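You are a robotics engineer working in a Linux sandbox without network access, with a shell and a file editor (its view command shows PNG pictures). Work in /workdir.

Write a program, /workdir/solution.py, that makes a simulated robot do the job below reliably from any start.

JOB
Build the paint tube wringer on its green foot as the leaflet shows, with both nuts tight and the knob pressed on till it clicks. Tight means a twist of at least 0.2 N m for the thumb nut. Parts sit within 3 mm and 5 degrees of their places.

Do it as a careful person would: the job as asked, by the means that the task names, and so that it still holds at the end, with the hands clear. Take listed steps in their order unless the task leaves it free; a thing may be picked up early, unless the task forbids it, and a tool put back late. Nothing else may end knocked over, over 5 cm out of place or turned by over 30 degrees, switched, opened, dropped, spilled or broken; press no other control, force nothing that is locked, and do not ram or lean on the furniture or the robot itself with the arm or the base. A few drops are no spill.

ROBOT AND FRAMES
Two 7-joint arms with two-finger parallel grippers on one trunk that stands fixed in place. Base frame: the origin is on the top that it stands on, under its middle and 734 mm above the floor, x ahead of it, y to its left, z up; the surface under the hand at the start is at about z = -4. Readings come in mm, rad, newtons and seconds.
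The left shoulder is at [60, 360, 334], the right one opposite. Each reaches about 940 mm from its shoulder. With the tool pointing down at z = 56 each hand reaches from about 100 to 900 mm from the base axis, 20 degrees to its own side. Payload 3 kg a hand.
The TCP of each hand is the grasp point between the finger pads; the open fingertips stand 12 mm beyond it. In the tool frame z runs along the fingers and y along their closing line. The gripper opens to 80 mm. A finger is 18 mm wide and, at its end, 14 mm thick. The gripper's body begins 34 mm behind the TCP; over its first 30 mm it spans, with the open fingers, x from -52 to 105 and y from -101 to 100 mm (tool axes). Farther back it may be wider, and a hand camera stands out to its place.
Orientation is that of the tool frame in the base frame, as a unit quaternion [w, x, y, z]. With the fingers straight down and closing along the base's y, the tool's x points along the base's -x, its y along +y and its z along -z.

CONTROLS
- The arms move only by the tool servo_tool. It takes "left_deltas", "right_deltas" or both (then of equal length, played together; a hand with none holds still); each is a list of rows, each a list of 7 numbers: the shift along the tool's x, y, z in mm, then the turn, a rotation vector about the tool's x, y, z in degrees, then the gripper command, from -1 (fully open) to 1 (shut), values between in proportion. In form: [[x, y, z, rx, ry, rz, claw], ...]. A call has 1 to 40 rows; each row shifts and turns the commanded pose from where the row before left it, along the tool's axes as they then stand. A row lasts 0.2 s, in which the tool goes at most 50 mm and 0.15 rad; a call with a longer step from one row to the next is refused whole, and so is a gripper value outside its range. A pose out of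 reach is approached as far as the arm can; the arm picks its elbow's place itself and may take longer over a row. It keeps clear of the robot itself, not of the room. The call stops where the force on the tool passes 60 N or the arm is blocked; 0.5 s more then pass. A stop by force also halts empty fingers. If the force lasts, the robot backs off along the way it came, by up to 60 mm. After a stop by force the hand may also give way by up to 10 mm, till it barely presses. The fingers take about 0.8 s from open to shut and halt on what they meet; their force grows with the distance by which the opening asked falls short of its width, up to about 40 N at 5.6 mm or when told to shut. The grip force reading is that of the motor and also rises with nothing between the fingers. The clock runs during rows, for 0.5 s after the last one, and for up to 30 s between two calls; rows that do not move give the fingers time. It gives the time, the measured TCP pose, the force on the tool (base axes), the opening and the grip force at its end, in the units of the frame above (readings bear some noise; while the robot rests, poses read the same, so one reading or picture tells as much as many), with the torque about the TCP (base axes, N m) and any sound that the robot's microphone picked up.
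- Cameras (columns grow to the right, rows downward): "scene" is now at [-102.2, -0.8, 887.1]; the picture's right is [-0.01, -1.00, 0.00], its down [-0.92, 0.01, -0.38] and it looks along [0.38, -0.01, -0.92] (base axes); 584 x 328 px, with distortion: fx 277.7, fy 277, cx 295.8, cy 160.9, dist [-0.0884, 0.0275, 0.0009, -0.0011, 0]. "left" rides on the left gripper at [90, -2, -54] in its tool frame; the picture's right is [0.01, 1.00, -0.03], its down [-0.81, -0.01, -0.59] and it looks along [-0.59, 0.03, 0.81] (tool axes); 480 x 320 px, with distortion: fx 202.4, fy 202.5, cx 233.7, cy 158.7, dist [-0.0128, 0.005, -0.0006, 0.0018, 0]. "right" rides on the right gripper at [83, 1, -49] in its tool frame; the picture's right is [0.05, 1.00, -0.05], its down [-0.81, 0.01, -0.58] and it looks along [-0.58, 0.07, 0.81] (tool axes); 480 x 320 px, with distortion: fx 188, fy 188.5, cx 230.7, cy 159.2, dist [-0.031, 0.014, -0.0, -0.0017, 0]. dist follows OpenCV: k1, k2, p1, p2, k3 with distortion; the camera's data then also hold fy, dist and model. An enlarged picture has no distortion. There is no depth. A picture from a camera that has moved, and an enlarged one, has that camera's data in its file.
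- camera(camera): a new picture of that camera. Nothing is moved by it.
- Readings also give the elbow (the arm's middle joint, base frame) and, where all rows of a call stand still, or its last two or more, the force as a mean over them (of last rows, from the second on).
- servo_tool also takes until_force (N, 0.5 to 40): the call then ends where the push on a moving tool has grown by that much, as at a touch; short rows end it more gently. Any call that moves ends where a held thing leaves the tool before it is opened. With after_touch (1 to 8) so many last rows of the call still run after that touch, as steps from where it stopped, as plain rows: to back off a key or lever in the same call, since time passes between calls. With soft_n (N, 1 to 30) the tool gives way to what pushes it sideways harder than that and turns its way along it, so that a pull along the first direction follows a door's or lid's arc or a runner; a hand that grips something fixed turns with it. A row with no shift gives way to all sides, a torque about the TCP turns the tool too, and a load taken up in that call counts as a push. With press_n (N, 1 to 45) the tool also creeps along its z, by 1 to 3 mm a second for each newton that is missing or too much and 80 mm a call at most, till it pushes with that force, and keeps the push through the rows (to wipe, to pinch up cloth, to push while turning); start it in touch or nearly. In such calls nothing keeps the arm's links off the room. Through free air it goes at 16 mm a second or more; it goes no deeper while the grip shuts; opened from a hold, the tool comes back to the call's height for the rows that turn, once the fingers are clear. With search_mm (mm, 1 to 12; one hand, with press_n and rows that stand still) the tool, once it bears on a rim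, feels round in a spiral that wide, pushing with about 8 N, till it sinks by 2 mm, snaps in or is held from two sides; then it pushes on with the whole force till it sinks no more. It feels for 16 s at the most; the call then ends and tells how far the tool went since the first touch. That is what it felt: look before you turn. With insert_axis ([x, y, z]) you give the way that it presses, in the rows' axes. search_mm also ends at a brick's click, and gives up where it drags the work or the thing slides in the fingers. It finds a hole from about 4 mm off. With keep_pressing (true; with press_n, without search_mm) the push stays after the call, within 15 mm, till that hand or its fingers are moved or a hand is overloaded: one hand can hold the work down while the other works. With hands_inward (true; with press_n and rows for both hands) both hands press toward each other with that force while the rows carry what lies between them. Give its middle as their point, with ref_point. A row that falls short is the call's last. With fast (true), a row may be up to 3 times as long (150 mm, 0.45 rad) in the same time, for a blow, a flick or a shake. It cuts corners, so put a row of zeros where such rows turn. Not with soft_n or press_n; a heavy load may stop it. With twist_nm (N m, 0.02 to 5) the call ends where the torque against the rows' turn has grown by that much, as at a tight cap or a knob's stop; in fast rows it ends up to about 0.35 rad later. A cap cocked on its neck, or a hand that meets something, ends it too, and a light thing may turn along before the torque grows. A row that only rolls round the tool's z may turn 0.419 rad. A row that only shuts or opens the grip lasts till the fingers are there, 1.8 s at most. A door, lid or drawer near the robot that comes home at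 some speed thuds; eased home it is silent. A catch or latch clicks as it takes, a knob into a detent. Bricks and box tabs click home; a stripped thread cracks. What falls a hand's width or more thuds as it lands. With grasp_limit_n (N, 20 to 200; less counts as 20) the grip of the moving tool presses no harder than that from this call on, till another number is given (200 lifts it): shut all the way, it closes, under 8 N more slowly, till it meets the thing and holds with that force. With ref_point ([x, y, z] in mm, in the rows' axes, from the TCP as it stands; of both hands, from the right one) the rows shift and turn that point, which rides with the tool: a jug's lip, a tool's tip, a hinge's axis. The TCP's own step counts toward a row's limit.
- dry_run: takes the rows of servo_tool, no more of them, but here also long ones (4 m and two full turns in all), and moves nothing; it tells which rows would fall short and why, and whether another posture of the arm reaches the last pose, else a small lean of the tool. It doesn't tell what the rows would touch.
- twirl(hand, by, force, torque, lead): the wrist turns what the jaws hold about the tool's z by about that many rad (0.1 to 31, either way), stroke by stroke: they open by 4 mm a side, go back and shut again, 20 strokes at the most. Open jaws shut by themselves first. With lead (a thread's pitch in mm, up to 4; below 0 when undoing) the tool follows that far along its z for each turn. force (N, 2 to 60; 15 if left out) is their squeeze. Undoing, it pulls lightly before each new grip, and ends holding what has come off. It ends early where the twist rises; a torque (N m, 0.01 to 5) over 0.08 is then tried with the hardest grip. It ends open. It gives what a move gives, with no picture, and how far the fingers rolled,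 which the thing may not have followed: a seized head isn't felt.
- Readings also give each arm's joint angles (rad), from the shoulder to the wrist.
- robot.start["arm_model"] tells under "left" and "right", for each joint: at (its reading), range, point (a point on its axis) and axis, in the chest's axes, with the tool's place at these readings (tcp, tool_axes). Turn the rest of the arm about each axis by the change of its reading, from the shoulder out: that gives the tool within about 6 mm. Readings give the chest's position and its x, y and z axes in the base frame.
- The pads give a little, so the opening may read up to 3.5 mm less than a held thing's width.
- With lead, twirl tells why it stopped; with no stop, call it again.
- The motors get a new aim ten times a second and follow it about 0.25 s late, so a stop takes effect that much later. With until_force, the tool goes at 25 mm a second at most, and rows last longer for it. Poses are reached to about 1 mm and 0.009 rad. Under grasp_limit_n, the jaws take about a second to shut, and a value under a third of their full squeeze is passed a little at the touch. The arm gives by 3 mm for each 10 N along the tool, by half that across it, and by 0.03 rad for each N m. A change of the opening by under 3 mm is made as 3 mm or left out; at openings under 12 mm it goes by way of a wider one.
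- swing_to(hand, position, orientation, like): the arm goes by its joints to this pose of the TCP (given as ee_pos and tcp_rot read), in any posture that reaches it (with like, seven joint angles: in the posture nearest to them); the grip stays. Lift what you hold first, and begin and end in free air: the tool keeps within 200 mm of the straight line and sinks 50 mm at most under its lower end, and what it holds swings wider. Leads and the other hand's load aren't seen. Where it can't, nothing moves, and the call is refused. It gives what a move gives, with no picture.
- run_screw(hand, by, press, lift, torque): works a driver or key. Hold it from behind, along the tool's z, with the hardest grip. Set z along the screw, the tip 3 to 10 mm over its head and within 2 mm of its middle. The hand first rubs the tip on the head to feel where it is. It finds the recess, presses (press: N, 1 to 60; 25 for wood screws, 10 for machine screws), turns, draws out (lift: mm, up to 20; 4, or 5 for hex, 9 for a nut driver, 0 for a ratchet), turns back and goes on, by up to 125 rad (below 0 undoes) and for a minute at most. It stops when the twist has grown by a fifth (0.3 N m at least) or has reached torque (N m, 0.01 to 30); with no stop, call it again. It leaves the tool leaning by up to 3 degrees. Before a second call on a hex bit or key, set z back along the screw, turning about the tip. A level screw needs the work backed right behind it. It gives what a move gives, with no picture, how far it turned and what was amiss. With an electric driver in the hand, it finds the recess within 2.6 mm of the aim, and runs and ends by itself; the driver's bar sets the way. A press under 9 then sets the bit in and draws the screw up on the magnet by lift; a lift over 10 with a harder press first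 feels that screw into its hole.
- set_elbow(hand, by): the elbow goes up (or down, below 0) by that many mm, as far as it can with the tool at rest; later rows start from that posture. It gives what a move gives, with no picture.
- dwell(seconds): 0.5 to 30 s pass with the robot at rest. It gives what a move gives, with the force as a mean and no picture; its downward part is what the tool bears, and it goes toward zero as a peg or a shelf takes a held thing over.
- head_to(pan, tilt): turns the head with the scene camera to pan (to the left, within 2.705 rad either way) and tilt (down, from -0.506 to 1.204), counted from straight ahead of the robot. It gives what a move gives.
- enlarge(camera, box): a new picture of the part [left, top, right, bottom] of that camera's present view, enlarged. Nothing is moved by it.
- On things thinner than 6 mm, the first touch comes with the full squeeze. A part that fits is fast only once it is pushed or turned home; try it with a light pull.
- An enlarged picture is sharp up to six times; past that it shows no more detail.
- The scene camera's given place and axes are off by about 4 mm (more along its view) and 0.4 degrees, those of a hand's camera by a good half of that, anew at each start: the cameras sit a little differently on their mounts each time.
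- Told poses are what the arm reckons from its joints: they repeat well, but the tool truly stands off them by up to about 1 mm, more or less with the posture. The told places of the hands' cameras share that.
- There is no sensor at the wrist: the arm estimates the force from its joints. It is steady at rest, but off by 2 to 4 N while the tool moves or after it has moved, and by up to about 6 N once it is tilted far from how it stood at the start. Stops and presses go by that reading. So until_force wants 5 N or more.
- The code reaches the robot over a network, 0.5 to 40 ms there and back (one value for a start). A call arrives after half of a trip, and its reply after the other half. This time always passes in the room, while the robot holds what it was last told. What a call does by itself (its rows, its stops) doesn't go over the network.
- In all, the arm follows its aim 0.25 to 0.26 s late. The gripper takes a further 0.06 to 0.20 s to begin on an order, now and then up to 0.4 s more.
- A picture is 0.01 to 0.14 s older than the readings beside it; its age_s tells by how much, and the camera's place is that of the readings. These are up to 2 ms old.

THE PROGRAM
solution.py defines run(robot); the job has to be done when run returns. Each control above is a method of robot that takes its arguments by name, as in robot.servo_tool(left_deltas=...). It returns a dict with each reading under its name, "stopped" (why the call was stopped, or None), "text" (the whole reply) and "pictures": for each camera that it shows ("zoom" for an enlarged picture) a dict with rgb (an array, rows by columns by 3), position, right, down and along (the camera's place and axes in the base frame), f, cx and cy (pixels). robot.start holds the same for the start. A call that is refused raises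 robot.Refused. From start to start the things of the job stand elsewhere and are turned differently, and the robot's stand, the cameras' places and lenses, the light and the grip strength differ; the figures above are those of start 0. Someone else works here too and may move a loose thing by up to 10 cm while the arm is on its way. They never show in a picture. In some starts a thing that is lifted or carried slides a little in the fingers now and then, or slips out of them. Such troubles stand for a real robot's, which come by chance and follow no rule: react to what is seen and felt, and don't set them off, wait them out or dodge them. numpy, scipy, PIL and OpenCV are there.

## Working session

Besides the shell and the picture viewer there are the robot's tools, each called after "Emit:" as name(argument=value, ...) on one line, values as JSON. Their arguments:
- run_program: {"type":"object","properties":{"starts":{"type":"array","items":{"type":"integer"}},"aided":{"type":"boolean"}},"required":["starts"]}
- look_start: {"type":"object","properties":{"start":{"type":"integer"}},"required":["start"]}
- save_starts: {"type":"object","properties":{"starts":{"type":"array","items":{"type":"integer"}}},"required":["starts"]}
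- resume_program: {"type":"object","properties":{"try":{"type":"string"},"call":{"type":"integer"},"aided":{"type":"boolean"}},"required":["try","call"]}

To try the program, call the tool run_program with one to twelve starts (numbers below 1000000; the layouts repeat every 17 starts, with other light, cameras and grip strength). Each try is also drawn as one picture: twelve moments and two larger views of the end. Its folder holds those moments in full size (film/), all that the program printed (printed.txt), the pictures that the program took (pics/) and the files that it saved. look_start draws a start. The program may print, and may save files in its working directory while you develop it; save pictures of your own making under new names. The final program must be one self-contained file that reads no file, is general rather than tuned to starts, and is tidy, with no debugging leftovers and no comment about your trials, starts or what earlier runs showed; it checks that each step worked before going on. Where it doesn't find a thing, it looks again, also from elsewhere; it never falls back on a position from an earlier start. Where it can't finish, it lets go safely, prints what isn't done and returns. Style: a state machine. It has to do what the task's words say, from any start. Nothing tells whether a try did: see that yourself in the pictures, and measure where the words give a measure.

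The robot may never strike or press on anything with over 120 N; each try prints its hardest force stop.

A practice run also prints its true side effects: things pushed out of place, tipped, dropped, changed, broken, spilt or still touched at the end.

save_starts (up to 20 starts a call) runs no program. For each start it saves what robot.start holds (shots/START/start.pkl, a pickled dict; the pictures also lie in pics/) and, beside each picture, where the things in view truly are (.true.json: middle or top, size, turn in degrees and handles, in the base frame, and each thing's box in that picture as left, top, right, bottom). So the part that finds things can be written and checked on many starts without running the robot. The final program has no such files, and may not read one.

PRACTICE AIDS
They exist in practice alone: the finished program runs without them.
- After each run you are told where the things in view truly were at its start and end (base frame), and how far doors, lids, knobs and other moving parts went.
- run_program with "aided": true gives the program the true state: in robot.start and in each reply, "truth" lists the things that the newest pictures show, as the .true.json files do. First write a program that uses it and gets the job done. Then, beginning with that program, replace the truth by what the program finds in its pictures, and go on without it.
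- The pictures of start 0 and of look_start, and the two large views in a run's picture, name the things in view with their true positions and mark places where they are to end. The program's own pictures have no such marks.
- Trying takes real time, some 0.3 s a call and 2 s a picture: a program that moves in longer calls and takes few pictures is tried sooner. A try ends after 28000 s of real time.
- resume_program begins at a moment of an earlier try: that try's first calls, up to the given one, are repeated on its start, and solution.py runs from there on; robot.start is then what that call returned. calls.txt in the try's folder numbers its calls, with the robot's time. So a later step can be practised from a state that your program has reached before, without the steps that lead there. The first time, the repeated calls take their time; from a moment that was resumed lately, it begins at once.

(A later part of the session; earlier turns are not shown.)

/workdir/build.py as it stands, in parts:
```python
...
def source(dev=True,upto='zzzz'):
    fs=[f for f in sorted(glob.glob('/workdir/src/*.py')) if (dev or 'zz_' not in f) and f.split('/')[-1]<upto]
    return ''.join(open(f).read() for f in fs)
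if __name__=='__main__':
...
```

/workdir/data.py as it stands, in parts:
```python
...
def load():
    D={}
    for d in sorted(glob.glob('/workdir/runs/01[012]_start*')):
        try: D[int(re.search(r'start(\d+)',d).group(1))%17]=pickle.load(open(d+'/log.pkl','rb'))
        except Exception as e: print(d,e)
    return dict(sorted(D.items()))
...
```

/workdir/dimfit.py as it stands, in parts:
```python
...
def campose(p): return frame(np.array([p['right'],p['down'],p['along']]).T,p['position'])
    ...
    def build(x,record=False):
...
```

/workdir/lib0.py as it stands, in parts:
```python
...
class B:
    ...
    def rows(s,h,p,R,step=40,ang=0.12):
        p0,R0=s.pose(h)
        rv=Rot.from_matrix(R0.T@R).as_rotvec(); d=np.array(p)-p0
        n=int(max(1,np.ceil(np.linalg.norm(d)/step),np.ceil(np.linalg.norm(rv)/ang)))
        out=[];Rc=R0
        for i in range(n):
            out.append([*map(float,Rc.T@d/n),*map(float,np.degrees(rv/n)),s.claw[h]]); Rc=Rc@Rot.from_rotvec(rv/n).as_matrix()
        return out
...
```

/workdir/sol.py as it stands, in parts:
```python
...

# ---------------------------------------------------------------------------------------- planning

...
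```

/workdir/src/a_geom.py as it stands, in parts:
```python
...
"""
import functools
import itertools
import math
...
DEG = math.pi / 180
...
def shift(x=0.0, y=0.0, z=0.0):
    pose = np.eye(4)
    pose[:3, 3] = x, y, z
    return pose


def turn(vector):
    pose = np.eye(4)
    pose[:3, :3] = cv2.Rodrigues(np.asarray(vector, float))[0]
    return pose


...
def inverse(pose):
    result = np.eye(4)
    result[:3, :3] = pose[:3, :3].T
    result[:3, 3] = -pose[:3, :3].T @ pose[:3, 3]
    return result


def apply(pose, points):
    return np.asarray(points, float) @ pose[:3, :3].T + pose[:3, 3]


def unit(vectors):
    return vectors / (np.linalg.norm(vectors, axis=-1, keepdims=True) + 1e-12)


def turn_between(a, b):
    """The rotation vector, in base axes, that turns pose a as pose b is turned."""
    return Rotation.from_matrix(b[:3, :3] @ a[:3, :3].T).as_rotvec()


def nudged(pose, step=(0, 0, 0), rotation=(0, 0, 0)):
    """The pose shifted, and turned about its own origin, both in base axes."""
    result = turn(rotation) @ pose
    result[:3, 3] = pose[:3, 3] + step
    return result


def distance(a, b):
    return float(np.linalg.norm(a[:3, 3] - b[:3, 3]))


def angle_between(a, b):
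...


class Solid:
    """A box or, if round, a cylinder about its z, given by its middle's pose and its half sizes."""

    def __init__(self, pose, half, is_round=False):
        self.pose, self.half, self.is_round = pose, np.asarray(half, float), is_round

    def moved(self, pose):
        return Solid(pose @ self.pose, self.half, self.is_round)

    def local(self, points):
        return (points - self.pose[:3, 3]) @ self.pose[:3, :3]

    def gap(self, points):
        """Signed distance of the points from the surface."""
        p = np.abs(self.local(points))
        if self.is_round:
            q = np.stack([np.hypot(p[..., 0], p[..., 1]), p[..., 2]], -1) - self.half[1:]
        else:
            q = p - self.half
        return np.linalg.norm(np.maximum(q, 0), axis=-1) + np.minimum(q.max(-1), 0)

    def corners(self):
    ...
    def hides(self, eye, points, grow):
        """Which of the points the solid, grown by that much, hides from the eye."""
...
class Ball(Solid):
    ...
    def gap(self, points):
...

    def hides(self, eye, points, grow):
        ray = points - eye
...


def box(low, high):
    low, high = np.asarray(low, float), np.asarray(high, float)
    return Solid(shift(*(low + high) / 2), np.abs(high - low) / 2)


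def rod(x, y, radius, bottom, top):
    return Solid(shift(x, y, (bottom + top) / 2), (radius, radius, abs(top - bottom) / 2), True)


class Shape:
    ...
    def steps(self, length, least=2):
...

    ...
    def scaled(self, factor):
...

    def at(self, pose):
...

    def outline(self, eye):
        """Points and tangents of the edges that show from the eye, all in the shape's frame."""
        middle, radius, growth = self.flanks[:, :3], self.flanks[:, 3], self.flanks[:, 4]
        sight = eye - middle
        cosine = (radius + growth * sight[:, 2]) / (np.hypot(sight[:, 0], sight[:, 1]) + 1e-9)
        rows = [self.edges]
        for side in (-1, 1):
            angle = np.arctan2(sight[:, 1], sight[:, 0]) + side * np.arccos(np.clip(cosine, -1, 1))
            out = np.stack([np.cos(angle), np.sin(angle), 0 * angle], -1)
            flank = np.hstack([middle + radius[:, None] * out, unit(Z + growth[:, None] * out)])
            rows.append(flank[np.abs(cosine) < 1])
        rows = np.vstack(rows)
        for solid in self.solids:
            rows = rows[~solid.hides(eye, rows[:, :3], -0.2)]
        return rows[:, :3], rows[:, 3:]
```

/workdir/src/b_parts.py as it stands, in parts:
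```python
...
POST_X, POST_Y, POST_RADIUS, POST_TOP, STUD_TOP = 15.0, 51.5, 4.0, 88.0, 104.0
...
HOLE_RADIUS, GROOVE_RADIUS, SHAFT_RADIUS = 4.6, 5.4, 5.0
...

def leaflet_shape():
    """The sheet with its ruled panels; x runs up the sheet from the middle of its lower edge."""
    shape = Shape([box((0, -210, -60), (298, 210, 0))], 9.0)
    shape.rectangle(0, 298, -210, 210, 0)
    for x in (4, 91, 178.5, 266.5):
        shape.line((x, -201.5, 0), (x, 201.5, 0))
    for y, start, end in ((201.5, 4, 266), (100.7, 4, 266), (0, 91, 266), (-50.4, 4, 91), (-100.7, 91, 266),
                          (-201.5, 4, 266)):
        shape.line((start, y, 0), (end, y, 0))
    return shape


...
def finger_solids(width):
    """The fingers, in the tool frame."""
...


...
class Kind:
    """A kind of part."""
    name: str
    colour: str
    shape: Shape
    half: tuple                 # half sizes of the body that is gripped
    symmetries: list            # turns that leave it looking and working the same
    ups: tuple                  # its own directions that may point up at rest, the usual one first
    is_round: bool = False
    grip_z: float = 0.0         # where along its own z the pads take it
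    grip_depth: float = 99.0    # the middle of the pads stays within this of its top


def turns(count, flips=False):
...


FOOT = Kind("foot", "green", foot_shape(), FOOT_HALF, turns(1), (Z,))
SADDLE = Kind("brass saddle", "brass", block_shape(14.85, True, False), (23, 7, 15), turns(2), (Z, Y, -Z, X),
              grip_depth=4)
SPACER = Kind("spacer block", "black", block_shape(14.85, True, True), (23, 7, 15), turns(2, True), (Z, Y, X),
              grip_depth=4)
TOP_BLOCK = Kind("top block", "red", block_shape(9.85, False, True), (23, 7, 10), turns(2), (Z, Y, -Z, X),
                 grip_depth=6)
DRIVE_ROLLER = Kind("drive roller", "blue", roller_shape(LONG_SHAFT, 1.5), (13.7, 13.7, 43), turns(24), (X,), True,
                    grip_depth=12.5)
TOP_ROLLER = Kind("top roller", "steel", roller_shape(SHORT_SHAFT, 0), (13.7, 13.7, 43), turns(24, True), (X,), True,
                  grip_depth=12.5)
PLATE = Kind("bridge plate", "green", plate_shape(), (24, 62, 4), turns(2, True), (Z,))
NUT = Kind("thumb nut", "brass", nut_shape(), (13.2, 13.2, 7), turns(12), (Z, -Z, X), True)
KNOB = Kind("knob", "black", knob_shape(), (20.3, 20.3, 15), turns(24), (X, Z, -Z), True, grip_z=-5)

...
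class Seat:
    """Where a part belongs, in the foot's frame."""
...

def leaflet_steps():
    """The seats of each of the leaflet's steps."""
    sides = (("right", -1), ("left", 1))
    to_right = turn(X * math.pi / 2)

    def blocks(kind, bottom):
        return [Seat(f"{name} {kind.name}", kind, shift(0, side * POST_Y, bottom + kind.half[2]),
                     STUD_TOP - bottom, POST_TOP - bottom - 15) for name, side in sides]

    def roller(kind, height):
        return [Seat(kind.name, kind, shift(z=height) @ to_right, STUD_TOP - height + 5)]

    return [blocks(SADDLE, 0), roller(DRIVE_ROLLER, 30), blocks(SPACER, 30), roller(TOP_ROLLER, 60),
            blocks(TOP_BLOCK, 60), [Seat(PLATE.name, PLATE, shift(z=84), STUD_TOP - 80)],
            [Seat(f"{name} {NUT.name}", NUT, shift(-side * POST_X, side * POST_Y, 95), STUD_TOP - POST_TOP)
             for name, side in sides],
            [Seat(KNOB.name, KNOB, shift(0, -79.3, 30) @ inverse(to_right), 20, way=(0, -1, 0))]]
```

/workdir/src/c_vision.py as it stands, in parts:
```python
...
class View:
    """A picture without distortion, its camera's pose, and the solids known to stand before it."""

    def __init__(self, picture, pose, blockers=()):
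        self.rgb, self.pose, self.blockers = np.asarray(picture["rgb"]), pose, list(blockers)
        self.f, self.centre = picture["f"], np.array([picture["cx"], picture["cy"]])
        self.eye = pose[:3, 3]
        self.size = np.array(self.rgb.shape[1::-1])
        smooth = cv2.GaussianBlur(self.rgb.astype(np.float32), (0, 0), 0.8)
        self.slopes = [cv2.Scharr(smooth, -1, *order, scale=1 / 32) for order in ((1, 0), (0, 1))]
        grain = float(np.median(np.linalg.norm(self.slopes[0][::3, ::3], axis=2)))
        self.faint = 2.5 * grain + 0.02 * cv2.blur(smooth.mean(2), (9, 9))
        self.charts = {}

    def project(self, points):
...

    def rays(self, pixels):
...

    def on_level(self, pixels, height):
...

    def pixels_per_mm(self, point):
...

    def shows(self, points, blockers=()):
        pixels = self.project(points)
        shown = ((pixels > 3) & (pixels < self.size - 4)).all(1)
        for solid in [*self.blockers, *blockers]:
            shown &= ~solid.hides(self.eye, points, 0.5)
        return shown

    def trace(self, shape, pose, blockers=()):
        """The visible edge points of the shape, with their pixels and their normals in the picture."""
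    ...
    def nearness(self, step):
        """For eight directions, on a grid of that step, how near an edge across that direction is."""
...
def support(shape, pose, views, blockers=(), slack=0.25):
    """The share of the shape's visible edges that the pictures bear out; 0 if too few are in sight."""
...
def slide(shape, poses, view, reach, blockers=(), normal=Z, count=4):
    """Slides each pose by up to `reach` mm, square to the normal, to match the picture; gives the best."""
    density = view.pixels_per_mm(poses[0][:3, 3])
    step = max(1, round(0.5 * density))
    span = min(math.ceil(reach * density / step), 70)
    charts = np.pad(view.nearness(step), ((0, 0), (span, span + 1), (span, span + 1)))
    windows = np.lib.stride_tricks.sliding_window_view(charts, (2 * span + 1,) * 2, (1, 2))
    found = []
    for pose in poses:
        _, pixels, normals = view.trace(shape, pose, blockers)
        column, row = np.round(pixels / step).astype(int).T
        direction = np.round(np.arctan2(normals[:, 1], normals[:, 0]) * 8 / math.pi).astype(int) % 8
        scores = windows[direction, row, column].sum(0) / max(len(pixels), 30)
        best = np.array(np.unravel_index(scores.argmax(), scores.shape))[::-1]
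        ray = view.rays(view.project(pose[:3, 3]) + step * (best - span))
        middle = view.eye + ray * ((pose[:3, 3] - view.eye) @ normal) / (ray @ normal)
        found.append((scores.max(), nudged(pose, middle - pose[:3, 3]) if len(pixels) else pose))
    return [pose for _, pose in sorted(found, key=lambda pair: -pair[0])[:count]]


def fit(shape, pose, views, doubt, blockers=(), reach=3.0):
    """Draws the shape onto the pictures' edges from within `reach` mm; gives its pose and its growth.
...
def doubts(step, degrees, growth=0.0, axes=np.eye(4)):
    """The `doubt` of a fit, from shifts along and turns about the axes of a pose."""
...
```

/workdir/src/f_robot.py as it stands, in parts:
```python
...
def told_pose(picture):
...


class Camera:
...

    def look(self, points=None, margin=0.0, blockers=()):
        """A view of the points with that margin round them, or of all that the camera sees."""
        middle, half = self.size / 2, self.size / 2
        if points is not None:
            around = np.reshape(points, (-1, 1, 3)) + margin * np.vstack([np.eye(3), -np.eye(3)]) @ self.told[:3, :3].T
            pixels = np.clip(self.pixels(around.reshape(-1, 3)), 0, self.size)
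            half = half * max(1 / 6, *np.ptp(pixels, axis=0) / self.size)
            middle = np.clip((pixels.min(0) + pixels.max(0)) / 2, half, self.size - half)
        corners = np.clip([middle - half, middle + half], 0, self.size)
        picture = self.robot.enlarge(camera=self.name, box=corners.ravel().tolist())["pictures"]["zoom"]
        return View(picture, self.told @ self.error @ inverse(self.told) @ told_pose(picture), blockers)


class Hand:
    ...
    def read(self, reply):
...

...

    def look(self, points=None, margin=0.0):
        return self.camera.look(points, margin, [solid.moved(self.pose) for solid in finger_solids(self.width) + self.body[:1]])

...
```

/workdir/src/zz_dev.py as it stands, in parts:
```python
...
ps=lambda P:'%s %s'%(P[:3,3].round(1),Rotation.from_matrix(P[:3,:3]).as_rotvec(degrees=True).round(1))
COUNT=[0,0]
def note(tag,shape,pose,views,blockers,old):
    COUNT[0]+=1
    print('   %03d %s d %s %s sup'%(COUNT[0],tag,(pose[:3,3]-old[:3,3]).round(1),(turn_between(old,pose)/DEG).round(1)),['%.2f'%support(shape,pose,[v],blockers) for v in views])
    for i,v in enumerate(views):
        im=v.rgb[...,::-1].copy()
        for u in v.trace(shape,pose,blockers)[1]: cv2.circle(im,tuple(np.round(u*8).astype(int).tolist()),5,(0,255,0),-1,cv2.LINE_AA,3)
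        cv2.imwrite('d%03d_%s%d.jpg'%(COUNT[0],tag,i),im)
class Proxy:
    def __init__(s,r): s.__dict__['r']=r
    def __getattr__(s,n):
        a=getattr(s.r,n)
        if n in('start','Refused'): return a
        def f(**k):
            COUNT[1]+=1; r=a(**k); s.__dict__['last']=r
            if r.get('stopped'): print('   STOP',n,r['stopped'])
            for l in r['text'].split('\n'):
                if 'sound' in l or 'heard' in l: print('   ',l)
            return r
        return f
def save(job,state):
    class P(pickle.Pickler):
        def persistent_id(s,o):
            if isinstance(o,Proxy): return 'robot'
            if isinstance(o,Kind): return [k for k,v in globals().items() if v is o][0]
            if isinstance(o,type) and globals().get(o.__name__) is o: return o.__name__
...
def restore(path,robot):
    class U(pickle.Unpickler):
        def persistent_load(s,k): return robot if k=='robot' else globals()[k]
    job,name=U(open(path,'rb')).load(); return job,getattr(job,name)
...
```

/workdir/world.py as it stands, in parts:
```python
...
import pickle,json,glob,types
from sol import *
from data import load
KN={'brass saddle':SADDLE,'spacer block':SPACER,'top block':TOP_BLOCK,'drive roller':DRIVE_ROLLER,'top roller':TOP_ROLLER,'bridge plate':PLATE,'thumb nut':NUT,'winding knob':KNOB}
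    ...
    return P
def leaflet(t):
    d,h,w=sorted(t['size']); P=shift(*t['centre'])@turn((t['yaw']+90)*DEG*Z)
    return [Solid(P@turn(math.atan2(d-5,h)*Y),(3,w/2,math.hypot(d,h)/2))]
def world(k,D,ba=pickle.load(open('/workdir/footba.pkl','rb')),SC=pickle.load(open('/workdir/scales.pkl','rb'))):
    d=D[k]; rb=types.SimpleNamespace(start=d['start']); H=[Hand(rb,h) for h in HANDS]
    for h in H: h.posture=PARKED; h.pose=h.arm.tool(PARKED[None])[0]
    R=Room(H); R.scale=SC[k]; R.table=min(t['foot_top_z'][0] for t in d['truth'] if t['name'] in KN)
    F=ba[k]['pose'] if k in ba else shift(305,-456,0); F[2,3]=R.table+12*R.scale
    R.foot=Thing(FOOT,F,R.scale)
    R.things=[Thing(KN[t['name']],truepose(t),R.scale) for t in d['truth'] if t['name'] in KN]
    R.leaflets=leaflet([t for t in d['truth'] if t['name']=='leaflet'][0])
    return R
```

```bash
cd /workdir; cp -r src src_old; python3 - <<'E'
import re
s=open('src/a_geom.py').read()
s=s.replace('''    """A box or, if round, a cylinder about its z, given by its middle's pose and its half sizes."""

    def __init__(self, pose, half, is_round=False):
        self.pose, self.half, self.is_round = pose, np.asarray(half, float), is_round
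''','''    """A box or, if round, a cylinder about its z, given by its middle's pose and its half sizes."""

    def __init__(self, pose, half, is_round=False, berth=0.0):
        self.pose, self.half, self.is_round, self.berth = pose, np.asarray(half, float), is_round, berth
''')
s=s.replace('''"""Signed distance of the points from the surface."""''','''"""Signed distance of the points from the surface, less the berth that it has to be given."""''')
s=s.replace("np.minimum(q.max(-1), 0)\n","np.minimum(q.max(-1), 0) - self.berth\n")
s=s.replace('''def box(low, high):
    low, high = np.asarray(low, float), np.asarray(high, float)
    return Solid(shift(*(low + high) / 2), np.abs(high - low) / 2)


def rod(x, y, radius, bottom, top):
    return Solid(shift(x, y, (bottom + top) / 2), (radius, radius, abs(top - bottom) / 2), True)
''','''def box(low, high, berth=0.0):
    low, high = np.asarray(low, float), np.asarray(high, float)
    return Solid(shift(*(low + high) / 2), np.abs(high - low) / 2, False, berth)


def rod(x, y, radius, bottom, top, berth=0.0):
    return Solid(shift(x, y, (bottom + top) / 2), (radius, radius, abs(top - bottom) / 2), True, berth)


def gaps(points, solids, radii=0.0, far=40.0):
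    """For each row of points, or of balls with these radii, the least gap to the solids, up to `far`."""
    flat = points.reshape(-1, 3)
    reach = float(far + np.max(radii))
    found = np.full(len(flat), reach)
    low, high = flat.min(0), flat.max(0)
    for solid in solids:
        middle, extent = solid.pose[:3, 3], np.abs(solid.pose[:3, :3]) @ solid.half + reach + solid.berth
        if (middle + extent > low).all() and (middle - extent < high).all():
            near = np.flatnonzero(np.abs(flat[:, 2] - middle[2]) < extent[2])
            near = near[(np.abs(flat[near, :2] - middle[:2]) < extent[:2]).all(1)]
            found[near] = np.minimum(found[near], solid.gap(flat[near]))
    return np.minimum((found.reshape(points.shape[:-1]) - radii).min(-1), far)


def in_sight(eye, points, solids, grow=0.5):
    """Which of the points none of the solids hides from the eye."""
    return ~np.any([np.zeros(len(points), bool)] + [solid.hides(eye, points, grow) for solid in solids], axis=0)
''')
s=s.replace("import functools\n","import copy\nimport functools\n")
s=s.replace("rows = np.vstack(rows)\n        for solid in self.solids:\n            rows = rows[~solid.hides(eye, rows[:, :3], -0.2)]\n","rows = np.vstack(rows)\n        rows = rows[in_sight(eye, rows[:, :3], self.solids, -0.2)]\n")
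open('src/a_geom.py','w').write(s)

s=open('src/c_vision.py').read()
s=s.replace('''    def __init__(self, picture, pose, blockers=()):
        self.rgb, self.pose, self.blockers = np.asarray(picture["rgb"]), pose, list(blockers)
''','''    def __init__(self, picture, pose):
        self.rgb, self.pose, self.blockers = np.asarray(picture["rgb"]), pose, []
''')
s=s.replace('''    def shows(self, points, blockers=()):
        pixels = self.project(points)
        shown = ((pixels > 3) & (pixels < self.size - 4)).all(1)
        for solid in [*self.blockers, *blockers]:
            shown &= ~solid.hides(self.eye, points, 0.5)
        return shown
''','''    def behind(self, solids, place=None, radius=0.0):
        """The same view with these solids before it too, as far as they may hide anything near the place."""
        if place is None:
            ray = self.rays(self.size / 2)
            spread = math.acos(min(ray @ self.rays((0, 0)), ray @ self.rays(self.size)))
        else:
            ray, spread = unit(place - self.eye), math.asin(min(radius / np.linalg.norm(place - self.eye), 1))
        result = copy.copy(self)
        result.blockers = list(self.blockers)
        for solid in solids:
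            line = solid.pose[:3, 3] - self.eye
            share = np.linalg.norm(solid.half) / np.linalg.norm(line)
            if share >= 1 or unit(line) @ ray > math.cos(spread + math.asin(share)):
                result.blockers.append(solid)
        return result

    def shows(self, points, grow=0.5):
        pixels = self.project(points)
        return ((pixels > 3) & (pixels < self.size - 4)).all(1) & in_sight(self.eye, points, self.blockers, grow)
''')
s=s.replace(", blockers=()","").replace(", blockers)",")")
s=s.replace('''def slide(shape, poses, view, reach, normal=Z, count=4):''','''def slide(shape, poses, view, reach, normal=Z, count=4, grain=0.5):''').replace("round(0.5 * density)","round(grain * density)")
open('src/c_vision.py','w').write(s)

s=open('src/b_parts.py').read()
s=s.replace('''    grip_depth: float = 99.0    # the middle of the pads stays within this of its top
''','''    grip_depth: float = 99.0    # the middle of the pads stays within this of its top
    levels: tuple = (0, 9)      # heights over the table at which it is looked for, the usual one first
''')
s=s.replace("True,\n                    grip_depth=12.5)","True,\n                    grip_depth=12.5, levels=(7, 0))").replace("True,\n                  grip_depth=12.5)","True,\n                  grip_depth=12.5, levels=(7, 0))")
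s=s.replace("turns(2, True), (Z,))","turns(2, True), (Z,), levels=(17, 8, 0))").replace("grip_z=-5)","grip_z=-5, levels=(7, 0))")
open('src/b_parts.py','w').write(s)

s=open('src/f_robot.py').read()
s=s.replace("def look(self, points=None, margin=0.0, blockers=()):","def look(self, points=None, margin=0.0):").replace("told_pose(picture), blockers)","told_pose(picture))")
s=s.replace("return self.camera.look(points, margin, [solid.moved(self.pose) for solid in finger_solids(self.width) + self.body[:1]])","fingers = [solid.moved(self.pose) for solid in finger_solids(self.width) + self.body[:1]]\n        return self.camera.look(points, margin).behind(fingers)")
open('src/f_robot.py','w').write(s)
E
cat > src/g_room.py <<'E'


# ---------------------------------------------------------------------------------------- the scene

class Thing:
    """The foot or a part, as last seen."""

    def __init__(self, kind, pose, scale, seat=None):
        self.kind, self.pose, self.scale, self.seat = kind, pose, scale, seat
        self.shape, self.half = kind.shape.scaled(scale), scale * np.array(kind.half)
        self.radius = np.linalg.norm(self.shape.edges[:, :3], axis=1).max()
        self.failed_grasps = []     # hand and pose
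        self.may_wait = False       # it is known that it can still be picked when its turn comes

    @property
    def place(self):
        return self.pose[:3, 3]

    def solids(self):
        return self.shape.at(self.pose)

    def corners(self):
        return np.vstack([solid.corners() for solid in self.solids()])

    def skin(self, pose, spacing):
        return np.vstack([solid.skin(spacing) for solid in self.shape.at(pose)])

    def bottom(self, pose):
        return self.skin(pose, 5)[:, 2].min()

    def turned_like(self, pose, like):
        """Of the poses that are as good as this one, the one that is turned most like the other."""
        return max((pose @ symmetry for symmetry in self.kind.symmetries),
                   key=lambda twin: np.sum(twin[:3, :3] * like[:3, :3]))

    def is_near(self, pose, mm, degrees):
        """Whether it lies that near the pose; a round thing may be turned about its axis at will."""
        twin = self.turned_like(self.pose, pose)
        if self.kind.is_round:
            return distance(twin, pose) < mm and twin[:3, 2] @ pose[:3, 2] > math.cos(degrees * DEG)
        return distance(twin, pose) < mm and angle_between(twin, pose) < degrees * DEG


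class Room:
    """All that is known to stand about the robot. Clutter is what is seen but not recognised, such as the boards."""

    def __init__(self, hands):
        self.hands, self.table, self.scale = hands, -4.0, 1.0
        self.foot, self.things, self.leaflet, self.clutter = None, [], [], []
        self.stand = [rod(0, 0, 58, -20, 62, 20), box((-130, -33, 60), (82, 33, 118), 20),
                      Solid(shift(-50, 0, 340) @ turn(-12.3 * DEG * Y), (22, 22, 240), True, 15),
                      box((-200, -110, 560), (-20, 110, 1000))]
        for x, y, z in (hand.arm.shoulder for hand in hands):
            self.stand += [box((x - 160, y - 97, -20), (x + 97, y + 97, 1))]
            self.stand += [rod(x, y, radius, 0, top, 27) for radius, top in ((73, 30), (67, 85), (61, z))]
            self.stand += [box((x - 155, y - side, 0), (x + 18, y + side, top), 27)
                           for side, top in ((95, 20), (87, 55), (80, 95))]

    def solids(self, *without):
        """Everything on the table but these things."""
        things = [thing for thing in [self.foot, *self.things] if thing and thing not in without]
        return self.stand + self.leaflet + [solid for thing in things for solid in thing.solids()]

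    def blockers(self, eye, *without):
        """What may hide something from a camera at the eye."""
        arms = [solid for hand in self.hands if np.linalg.norm(hand.camera.told[:3, 3] - eye) > 50
                for solid in hand.solids(hand.posture)]
        return [solid for solid in self.solids(*without) + arms if solid.gap(eye) + solid.berth > 0]

    def other(self, hand):
        return self.hands[hand is self.hands[0]]

    def loose(self, kind=None):
        return [thing for thing in self.things if not thing.seat and kind in (None, thing.kind)]

    def goal(self, seat):
        return self.foot.pose @ nudged(seat.pose, (self.scale - 1) * seat.pose[:3, 3])

    def way(self, seat):
        return self.foot.pose[:3, :3] @ seat.way

    def open_seats(self):
        taken = [thing.seat for thing in self.things]
        return [seat for seat in SEATS if seat not in taken]

    def missing(self):
        """The kinds of which too few are known."""
        kinds = [seat.kind for seat in self.open_seats()]
        return [kind for kind in dict.fromkeys(kinds) if len(self.loose(kind)) < kinds.count(kind)]

    def at_turn_of(self, thing):
        """The room as it will be at the thing's last seat, and that seat."""
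        seats = self.open_seats()
        last = max(k for k, seat in enumerate(seats) if seat.kind is thing.kind)
        used = [seat.kind for seat in seats[:last]]
        later = copy.copy(self)
        later.things = [other for other in self.things if other is thing or other.seat or other.kind not in used]
        later.things += [Thing(seat.kind, self.goal(seat), self.scale, seat) for seat in seats[:last]]
        return later, seats[last]
E
cat > src/h_sight.py <<'E'


# ---------------------------------------------------------------------------------------- finding things

LEAST_SUPPORT = 0.5


def disc(pixels):
    return cv2.getStructuringElement(cv2.MORPH_ELLIPSE, (int(pixels) | 1,) * 2)


class Overview:
    """A wide view of the table, split up by colour. What is already known is left out."""

    def __init__(self, room, view):
        self.room, self.view = room, view
        self.density = view.pixels_per_mm(view.on_level(view.size / 2, room.table))
        image = cv2.GaussianBlur(view.rgb.astype(np.float32), (0, 0), 1.0)
        image += 0.03 * image.mean()
        grey = image.mean(2)
        low, high = np.percentile(grey, (50, 85))
        image /= np.median(image[(grey >= low) & (grey <= high)], axis=0)
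        red, blue, light = np.log(image[..., 0] / image[..., 1]), np.log(image[..., 2] / image[..., 1]), image.max(2)
        ground = ndimage.grey_closing(cv2.medianBlur(light[::4, ::4].copy(), 5), max(int(42 * self.density), 3))
        light /= np.maximum(cv2.resize(ground, light.shape[::-1]), 0.6)
        self.masks = {"brass": (blue < -0.42) & (red > -0.1) & (red < 0.5),
                      "red": (red > 0.42) & (blue > -0.4),
                      "blue": (red < -0.2) & (blue > 0.28),
                      "green": (red < -0.2) & (np.abs(blue) < 0.22),
                      "black": (light < 0.52) & (np.abs(red) < 0.15) & (blue - red > -0.1),
                      "any": (np.log(light) / 0.42) ** 2 + (red / 0.17) ** 2 + (blue / 0.3) ** 2 > 1}
        self.grid = np.stack(np.meshgrid(*(np.arange(1, size, 3) for size in view.size)), -1)
        self.floor = view.on_level(self.grid.reshape(-1, 2), room.table)
        self.unknown = np.ones(len(self.floor), bool)
        self.leave_out(room.blockers(view.eye))

    def leave_out(self, solids):
        self.unknown &= in_sight(self.view.eye, self.floor, self.view.behind(solids).blockers, 4.0)

    def keep_within(self, place, radius):
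        self.unknown &= np.linalg.norm(self.floor[:, :2] - place[:2], axis=1) < radius

    def unknown_mask(self):
        return cv2.resize(np.uint8(self.unknown).reshape(self.grid.shape[:2]), self.view.size.tolist())

    def patches(self, colour, thinnest, smallest, largest):
        """The pixels of each patch of that colour with an area (mm²) in that range, the largest first."""
        mask = cv2.morphologyEx(self.masks[colour] & self.unknown_mask(), cv2.MORPH_CLOSE, disc(4 * self.density + 1))
        mask = cv2.morphologyEx(mask, cv2.MORPH_OPEN, disc(thinnest * self.density))
        count, labels = cv2.connectedComponents(mask)
        found = []
        for pixels in (np.argwhere(labels == label)[:, ::-1] for label in range(1, count)):
            area = len(pixels) / self.view.pixels_per_mm(self.view.on_level(pixels.mean(0), self.room.table)) ** 2
            if smallest < area < largest:
                found.append(pixels)
        return sorted(found, key=len, reverse=True)

    def leads(self, kind):
        """Places where such a part may lie. Bare steel has no colour of its own, so its edges have to tell."""
        view, part = self.view, Thing(kind, np.eye(4), self.room.scale)
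        level = self.room.table + kind.levels[0] + 12
        if kind.colour in self.masks:
            patches = self.patches(kind.colour, 4, 0.12 * part.radius ** 2 + 50, 4.5 * part.radius ** 2 + 2500)
            return [view.on_level(pixels.mean(0), level) for pixels in patches]
        step = max(1, round(1.5 * self.density))
        charts = view.nearness(step) * self.unknown_mask()[::step, ::step]
        charts -= 0.5 * charts.mean(0)
        middle = view.on_level(view.size / 2, level)
        scores = np.zeros(charts.shape[1:], np.float32)
        for pose in resting_poses(part, kind.ups[0], view, middle, level - 12):
            points, tangents = part.shape.outline(apply(inverse(pose), view.eye))
            pixels, ahead = (view.project(apply(pose, points + k * tangents)) - view.project(middle) for k in (0, 1))
            directions = np.round(np.arctan2(*(ahead - pixels).T[::-1]) * 8 / math.pi + 4).astype(int) % 8
            total = sum(np.roll(charts[direction], (-row, -column), (0, 1))
                        for direction, (column, row) in zip(directions, np.round(pixels / step).astype(int)))
            scores = np.maximum(scores, total / len(points))
        scores *= self.unknown_mask()[::step, ::step]
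        peaks = np.argwhere((scores == ndimage.maximum_filter(scores, 21)) & (scores > 0.2))
        peaks = sorted(peaks, key=lambda peak: -scores[tuple(peak)])[:3]
        return [view.on_level(step * peak[::-1], level) for peak in peaks]

    def clutter(self):
        """Low boxes round the larger patches that differ from the table."""
        for pixels in self.patches("any", 12, 900, 60000):
            (x, y), size, degrees = cv2.minAreaRect(np.float32(self.view.on_level(pixels, self.room.table + 7)[:, :2]))
            yield Solid(shift(x, y, self.room.table) @ turn(degrees * DEG * Z), (size[0] / 2, size[1] / 2, 8))


def resting_poses(thing, up, view, place, level):
    """The thing with that side up on that level, turned every way, where the view shows the place."""
    kind = thing.kind
    tipped = turn(np.cross(up, Z) * math.pi / 2 if up[2] == 0 else X * math.pi * (up[2] < 0))
    base = shift(*view.on_level(view.project(place), level - thing.bottom(tipped)))
    repeats = sum(np.allclose(symmetry[:3, :3] @ up, up) for symmetry in kind.symmetries)
    angles = np.linspace(0, 2 * math.pi / repeats, math.ceil(1.6 * thing.radius / repeats), endpoint=False)
    return [base @ turn(angle * Z) @ tipped for angle in angles]


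def match(thing, view, seed_groups, reach, doubt):
    """The support and the pose of the best match of the thing, starting from the best seeds of each group."""
    poses = [fit(thing.shape, seed, [view], doubt)[0]
             for seeds in seed_groups for seed in slide(thing.shape, seeds, view, reach, count=3)]
    return max(((support(thing.shape, pose, [view]), pose) for pose in poses), key=lambda pair: pair[0])


def recognise(thing, view, place, reach, levels):
    """The support and the pose of the thing, lying on whichever of its faces fits best, near the place."""
    found = []
    for up in thing.kind.ups:
        groups = [resting_poses(thing, up, view, place, level) for level in levels]
        score, pose = match(thing, view, groups, reach, doubts((4, 4, 3), (1, 1, 4)))
        found.append((score - 0.04 * bool(found), pose))
    return max(found, key=lambda pair: pair[0])


def scan(room, look, overview):
    """Adds the parts that the overview shows to the room. `look` takes the enlarged views."""
    kinds = list(dict.fromkeys(seat.kind for seat in room.open_seats()))
    for colour in ("green", "blue", "red", "brass", "black", "steel"):
        alike = [kind for kind in kinds if kind.colour == colour]
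        if not alike or (colour == "steel" and alike[0] not in room.missing()):
            continue
        for place in overview.leads(alike[0]):
            guesses = [Thing(kind, shift(*place), room.scale) for kind in alike]
            radius = max(guess.radius for guess in guesses)
            view = look(place, 1.3 * radius + 10)
            view = view.behind(room.blockers(view.eye), place, 2 * radius)
            scores = []
            for guess in guesses:
                levels = guess.kind.levels[:1 if view.eye[2] > 500 else None]
                score, guess.pose = recognise(guess, view, place, 6 + 0.4 * radius, room.table + np.array(levels))
                scores.append(score)
            best = guesses[int(np.argmax(scores))]
            note('scan_'+colour, best, [view], scores)  # DEV
            if max(scores) > LEAST_SUPPORT:
                room.things.append(best)
                overview.leave_out(best.solids())


def find_foot(room, look, overview):
    """The foot, if the overview shows it."""
    for pixels in overview.patches("green", 6, 2500, 40000)[:4]:
        place = overview.view.on_level(pixels.mean(0), room.table + 12)
        view = look(place + 40 * Z, 125)
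        view = view.behind(room.blockers(view.eye))
        found = []
        for scale in (0.92, 0.96, 1.0, 1.04, 1.08):
            foot = Thing(FOOT, shift(*place), scale)
            seeds = resting_poses(foot, Z, view, place, room.table)
            for seed in slide(foot.shape, [seed for seed in seeds if seed[0, 0] > 0], view, 55, count=2, grain=1.2):
                pose, growth = fit(foot.shape, seed, [view], doubts((5, 5, 0), (0, 0, 3), 0.03), 5.0)
                found.append((support(foot.shape.scaled(growth), pose, [view]), pose, scale * growth))
        score, pose, scale = max(found, key=lambda entry: entry[0])
        note('foot', Thing(FOOT, pose, scale), [view], [score, scale])  # DEV
        if score > LEAST_SUPPORT:
            return Thing(FOOT, pose, scale)
    return None


def find_leaflet(room, look):
    """The solids of the leaflet that stands behind the foot; none if it isn't seen."""
    guess = shift(room.foot.place[0] + 190, room.foot.place[1], room.table)
    view = look(apply(guess, [(-110, -350, 0), (-110, 350, 0), (260, 0, 290)]))
    view = view.behind(room.blockers(view.eye))
    seeds = [guess @ turn(angle * DEG * Z) @ turn(-60 * DEG * Y) for angle in range(-18, 19, 3)]
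    found = []
    for shape in (LEAFLET.scaled(scale) for scale in np.arange(0.88, 1.13, 0.04)):
        for seed in slide(shape, seeds, view, 160, count=2, grain=3.0):
            pose, growth = fit(shape, seed, [view], doubts((15, 15, 3), (0.5, 0.5, 3), 0.03), 12.0)
            found.append((support(shape.scaled(growth), pose, [view], 3.0), shape.scaled(growth), pose))
    score, shape, pose = max(found, key=lambda entry: entry[0])
    print('   leaflet', round(score, 2), ps(pose), shape.solids[0].half)  # DEV
    return [Solid(solid.pose, solid.half, berth=5) for solid in shape.at(pose) if score > LEAST_SUPPORT]
E
python3 - <<'E'
s=open('/workdir/src/b_parts.py').read()
i=s.index('def leaflet_steps')
s=s[:i]+'''def leaflet_seats():
    """The seats in the order of the leaflet's steps."""
    sides = (("right", -1), ("left", 1))
    to_right = turn(X * math.pi / 2)

    def blocks(kind, bottom):
        return [Seat(f"{name} {kind.name}", kind, shift(0, side * POST_Y, bottom + kind.half[2]),
                     STUD_TOP - bottom, POST_TOP - bottom - 15) for name, side in sides]

    def roller(kind, height):
        return Seat(kind.name, kind, shift(z=height) @ to_right, STUD_TOP - height + SHAFT_RADIUS)

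    nuts = [Seat(f"{name} {NUT.name}", NUT, shift(-side * POST_X, side * POST_Y, 95), STUD_TOP - POST_TOP)
            for name, side in sides]
    return [*blocks(SADDLE, 0), roller(DRIVE_ROLLER, 30), *blocks(SPACER, 30), roller(TOP_ROLLER, 60),
            *blocks(TOP_BLOCK, 60), Seat(PLATE.name, PLATE, shift(z=84), STUD_TOP - 80), *nuts,
            Seat(KNOB.name, KNOB, shift(0, -79.3, 30) @ inverse(to_right), 21, way=(0, -1, 0))]


SEATS = leaflet_seats()
'''
s=s.replace('FOOT = Kind(','LEAFLET = leaflet_shape()\nFOOT = Kind(')
open('/workdir/src/b_parts.py','w').write(s)
s=open('/workdir/src_old/g_room.py').read()
open('/workdir/src/i_plan.py','w').write('\n\n'+s[s.index('# '+'-'*88+' planning'):])
s=open('/workdir/build.py').read()
s=s.replace("    return ''.join(open(f).read() for f in fs)","    return ''.join(l for f in fs for l in open(f) if dev or not l.rstrip().endswith('# DEV'))")
open('/workdir/build.py','w').write(s)
s=open('/workdir/src/zz_dev.py').read()
i=s.index('def note'); j=s.index('class Proxy')
s=s[:i]+'''OUT=['.',True]
def note(tag,thing,views,extra=None,old=None):
    COUNT[0]+=1; pose=thing.pose
    if old is not None: old=thing.turned_like(old,pose)
    if OUT[1]: print('   %03d %s %s'%(COUNT[0],tag,thing.kind.name),ps(pose) if old is None else 'd %s %s'%((pose[:3,3]-old[:3,3]).round(1),(turn_between(old,pose)/DEG).round(1)),'sup',*['%.2f/%d'%(support(thing.shape,pose,[v]),len(v.trace(thing.shape,pose)[0])) for v in views],'' if extra is None else np.round(extra,3),flush=True)
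    for i,v in enumerate(views):
        im=np.uint8(np.clip(v.rgb[...,::-1]*max(1,110/v.rgb.mean()),0,255)).copy()
        for u in v.trace(thing.shape,pose)[1]: cv2.circle(im,tuple(np.round(u*8).astype(int).tolist()),4,(0,255,0),-1,cv2.LINE_AA,3)
        cv2.imwrite(OUT[0]+'/d%03d_%s%d.jpg'%(COUNT[0],tag,i),im)
'''+s[j:]
s=s.replace("            if isinstance(o,Kind):","            if isinstance(o,Seat): return 'SEATS[%d]'%SEATS.index(o)\n            if isinstance(o,Kind):").replace("else globals()[k]","else eval(k)")
open('/workdir/src/zz_dev.py','w').write(s)
s=open('/workdir/world.py').read().replace('from sol import *','from dev import *')
i=s.index('def leaflet'); j=s.index('def world')
s=s[:i]+'''def leaflet(t):
    k=max(t['size'])/420; P=shift(*t['centre'][:2],t['foot_top_z'][0])@turn((t['yaw']+90)*DEG*Z)@shift(x=-92*k)@turn(-60*DEG*Y)
    return [Solid(x.pose,x.half,berth=5) for x in LEAFLET.scaled(k).at(P)]
'''+s[j:].replace('R.leaflets','R.leaflet')
open('/workdir/world.py','w').write(s)
E
cat > sighttest.py <<'E'
from world import *; from dimfit import campose
import time,sys,os,shutil
D=load(); shutil.rmtree('/tmp/o',ignore_errors=True); os.makedirs('/tmp/o'); OUT[0]='/tmp/o'; OUT[1]=False
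for k in [int(a) for a in sys.argv[1:]] or D:
    d=D[k]; W=world(k,D); R=Room(W.hands); R.foot=W.foot; R.scale=W.scale; R.table=W.table
    V=lambda l:View(l['pic'],campose(l['pic'])); T=time.time()
    R.leaflet=find_leaflet(R,lambda *a:V([l for l in d['log'] if l['tag']=='leaflet'][0])); print(k,'leaflet err',(R.leaflet[0].pose-W.leaflet[0].pose)[:3,3].round() if R.leaflet else None,'%.1fs'%(time.time()-T))
    O=[Overview(R,V(l)) for l in d['log'] if l['tag']=='tile'][1]; T=time.time()
    L={kd:O.leads(kd) for kd in (SADDLE,SPACER,TOP_BLOCK,DRIVE_ROLLER,PLATE)}; L[NUT]=L[SADDLE]; L[KNOB]=L[SPACER]
    O.leave_out([s for t in W.things if t.kind not in(TOP_ROLLER,DRIVE_ROLLER) for s in t.solids()]); L[TOP_ROLLER]=O.leads(TOP_ROLLER)
    o=['%.1fs'%(time.time()-T),[len(v) for v in L.values()]]; T=time.time()
    zs=[l for l in d['log'] if l['tag'] in KN]
    for t in W.things:
        vs=[V(l) for l in zs if KN[l['tag']] is t.kind]
        if not vs: continue
        v=min(vs,key=lambda v:np.linalg.norm(v.project(t.place)-v.size/2))
        p=min(L[t.kind],key=lambda p:np.linalg.norm(p-t.place),default=Z*999)
        if np.linalg.norm(p-t.place)>45: o.append('%s:NOLEAD%s'%(t.kind.name,t.place[:2])); continue
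        v=v.behind(R.blockers(v.eye),p,2*t.radius); res=[]
        for kd in [t.kind]+[x for x in (SADDLE,NUT,SPACER,KNOB) if x.colour==t.kind.colour and x is not t.kind]:
            g=Thing(kd,np.eye(4),R.scale); sc,g.pose=recognise(g,v,p,6+.4*max(t.radius,28),[R.table+kd.levels[0]]); res.append((sc,g))
        ok=res[0][1].is_near(t.pose,25,180 if 'roller' in t.kind.name else 20)
        o.append('%s:%s%s'%(t.kind.name.split()[-1][:3],'/'.join('%.0f'%(100*r[0]) for r in res),'' if ok else '!'))
        if not ok: note('L%d'%k,res[0][1],[v])
    print('   ',*o,'%.0fs'%(time.time()-T),flush=True)
E
python3 - 0 1 2 3 4 5 < sighttest.py
```

```text
   leaflet 0.91 [523.5  33.5  -3.9] [  1.3 -60.3   0.2] [149.52 210.74  30.11]
0 leaflet err [-1.  3.  1.] 0.5sTraceback (most recent call last):
  File "<stdin>", line 12, in <module>
TypeError: unhashable type: 'dict'
```

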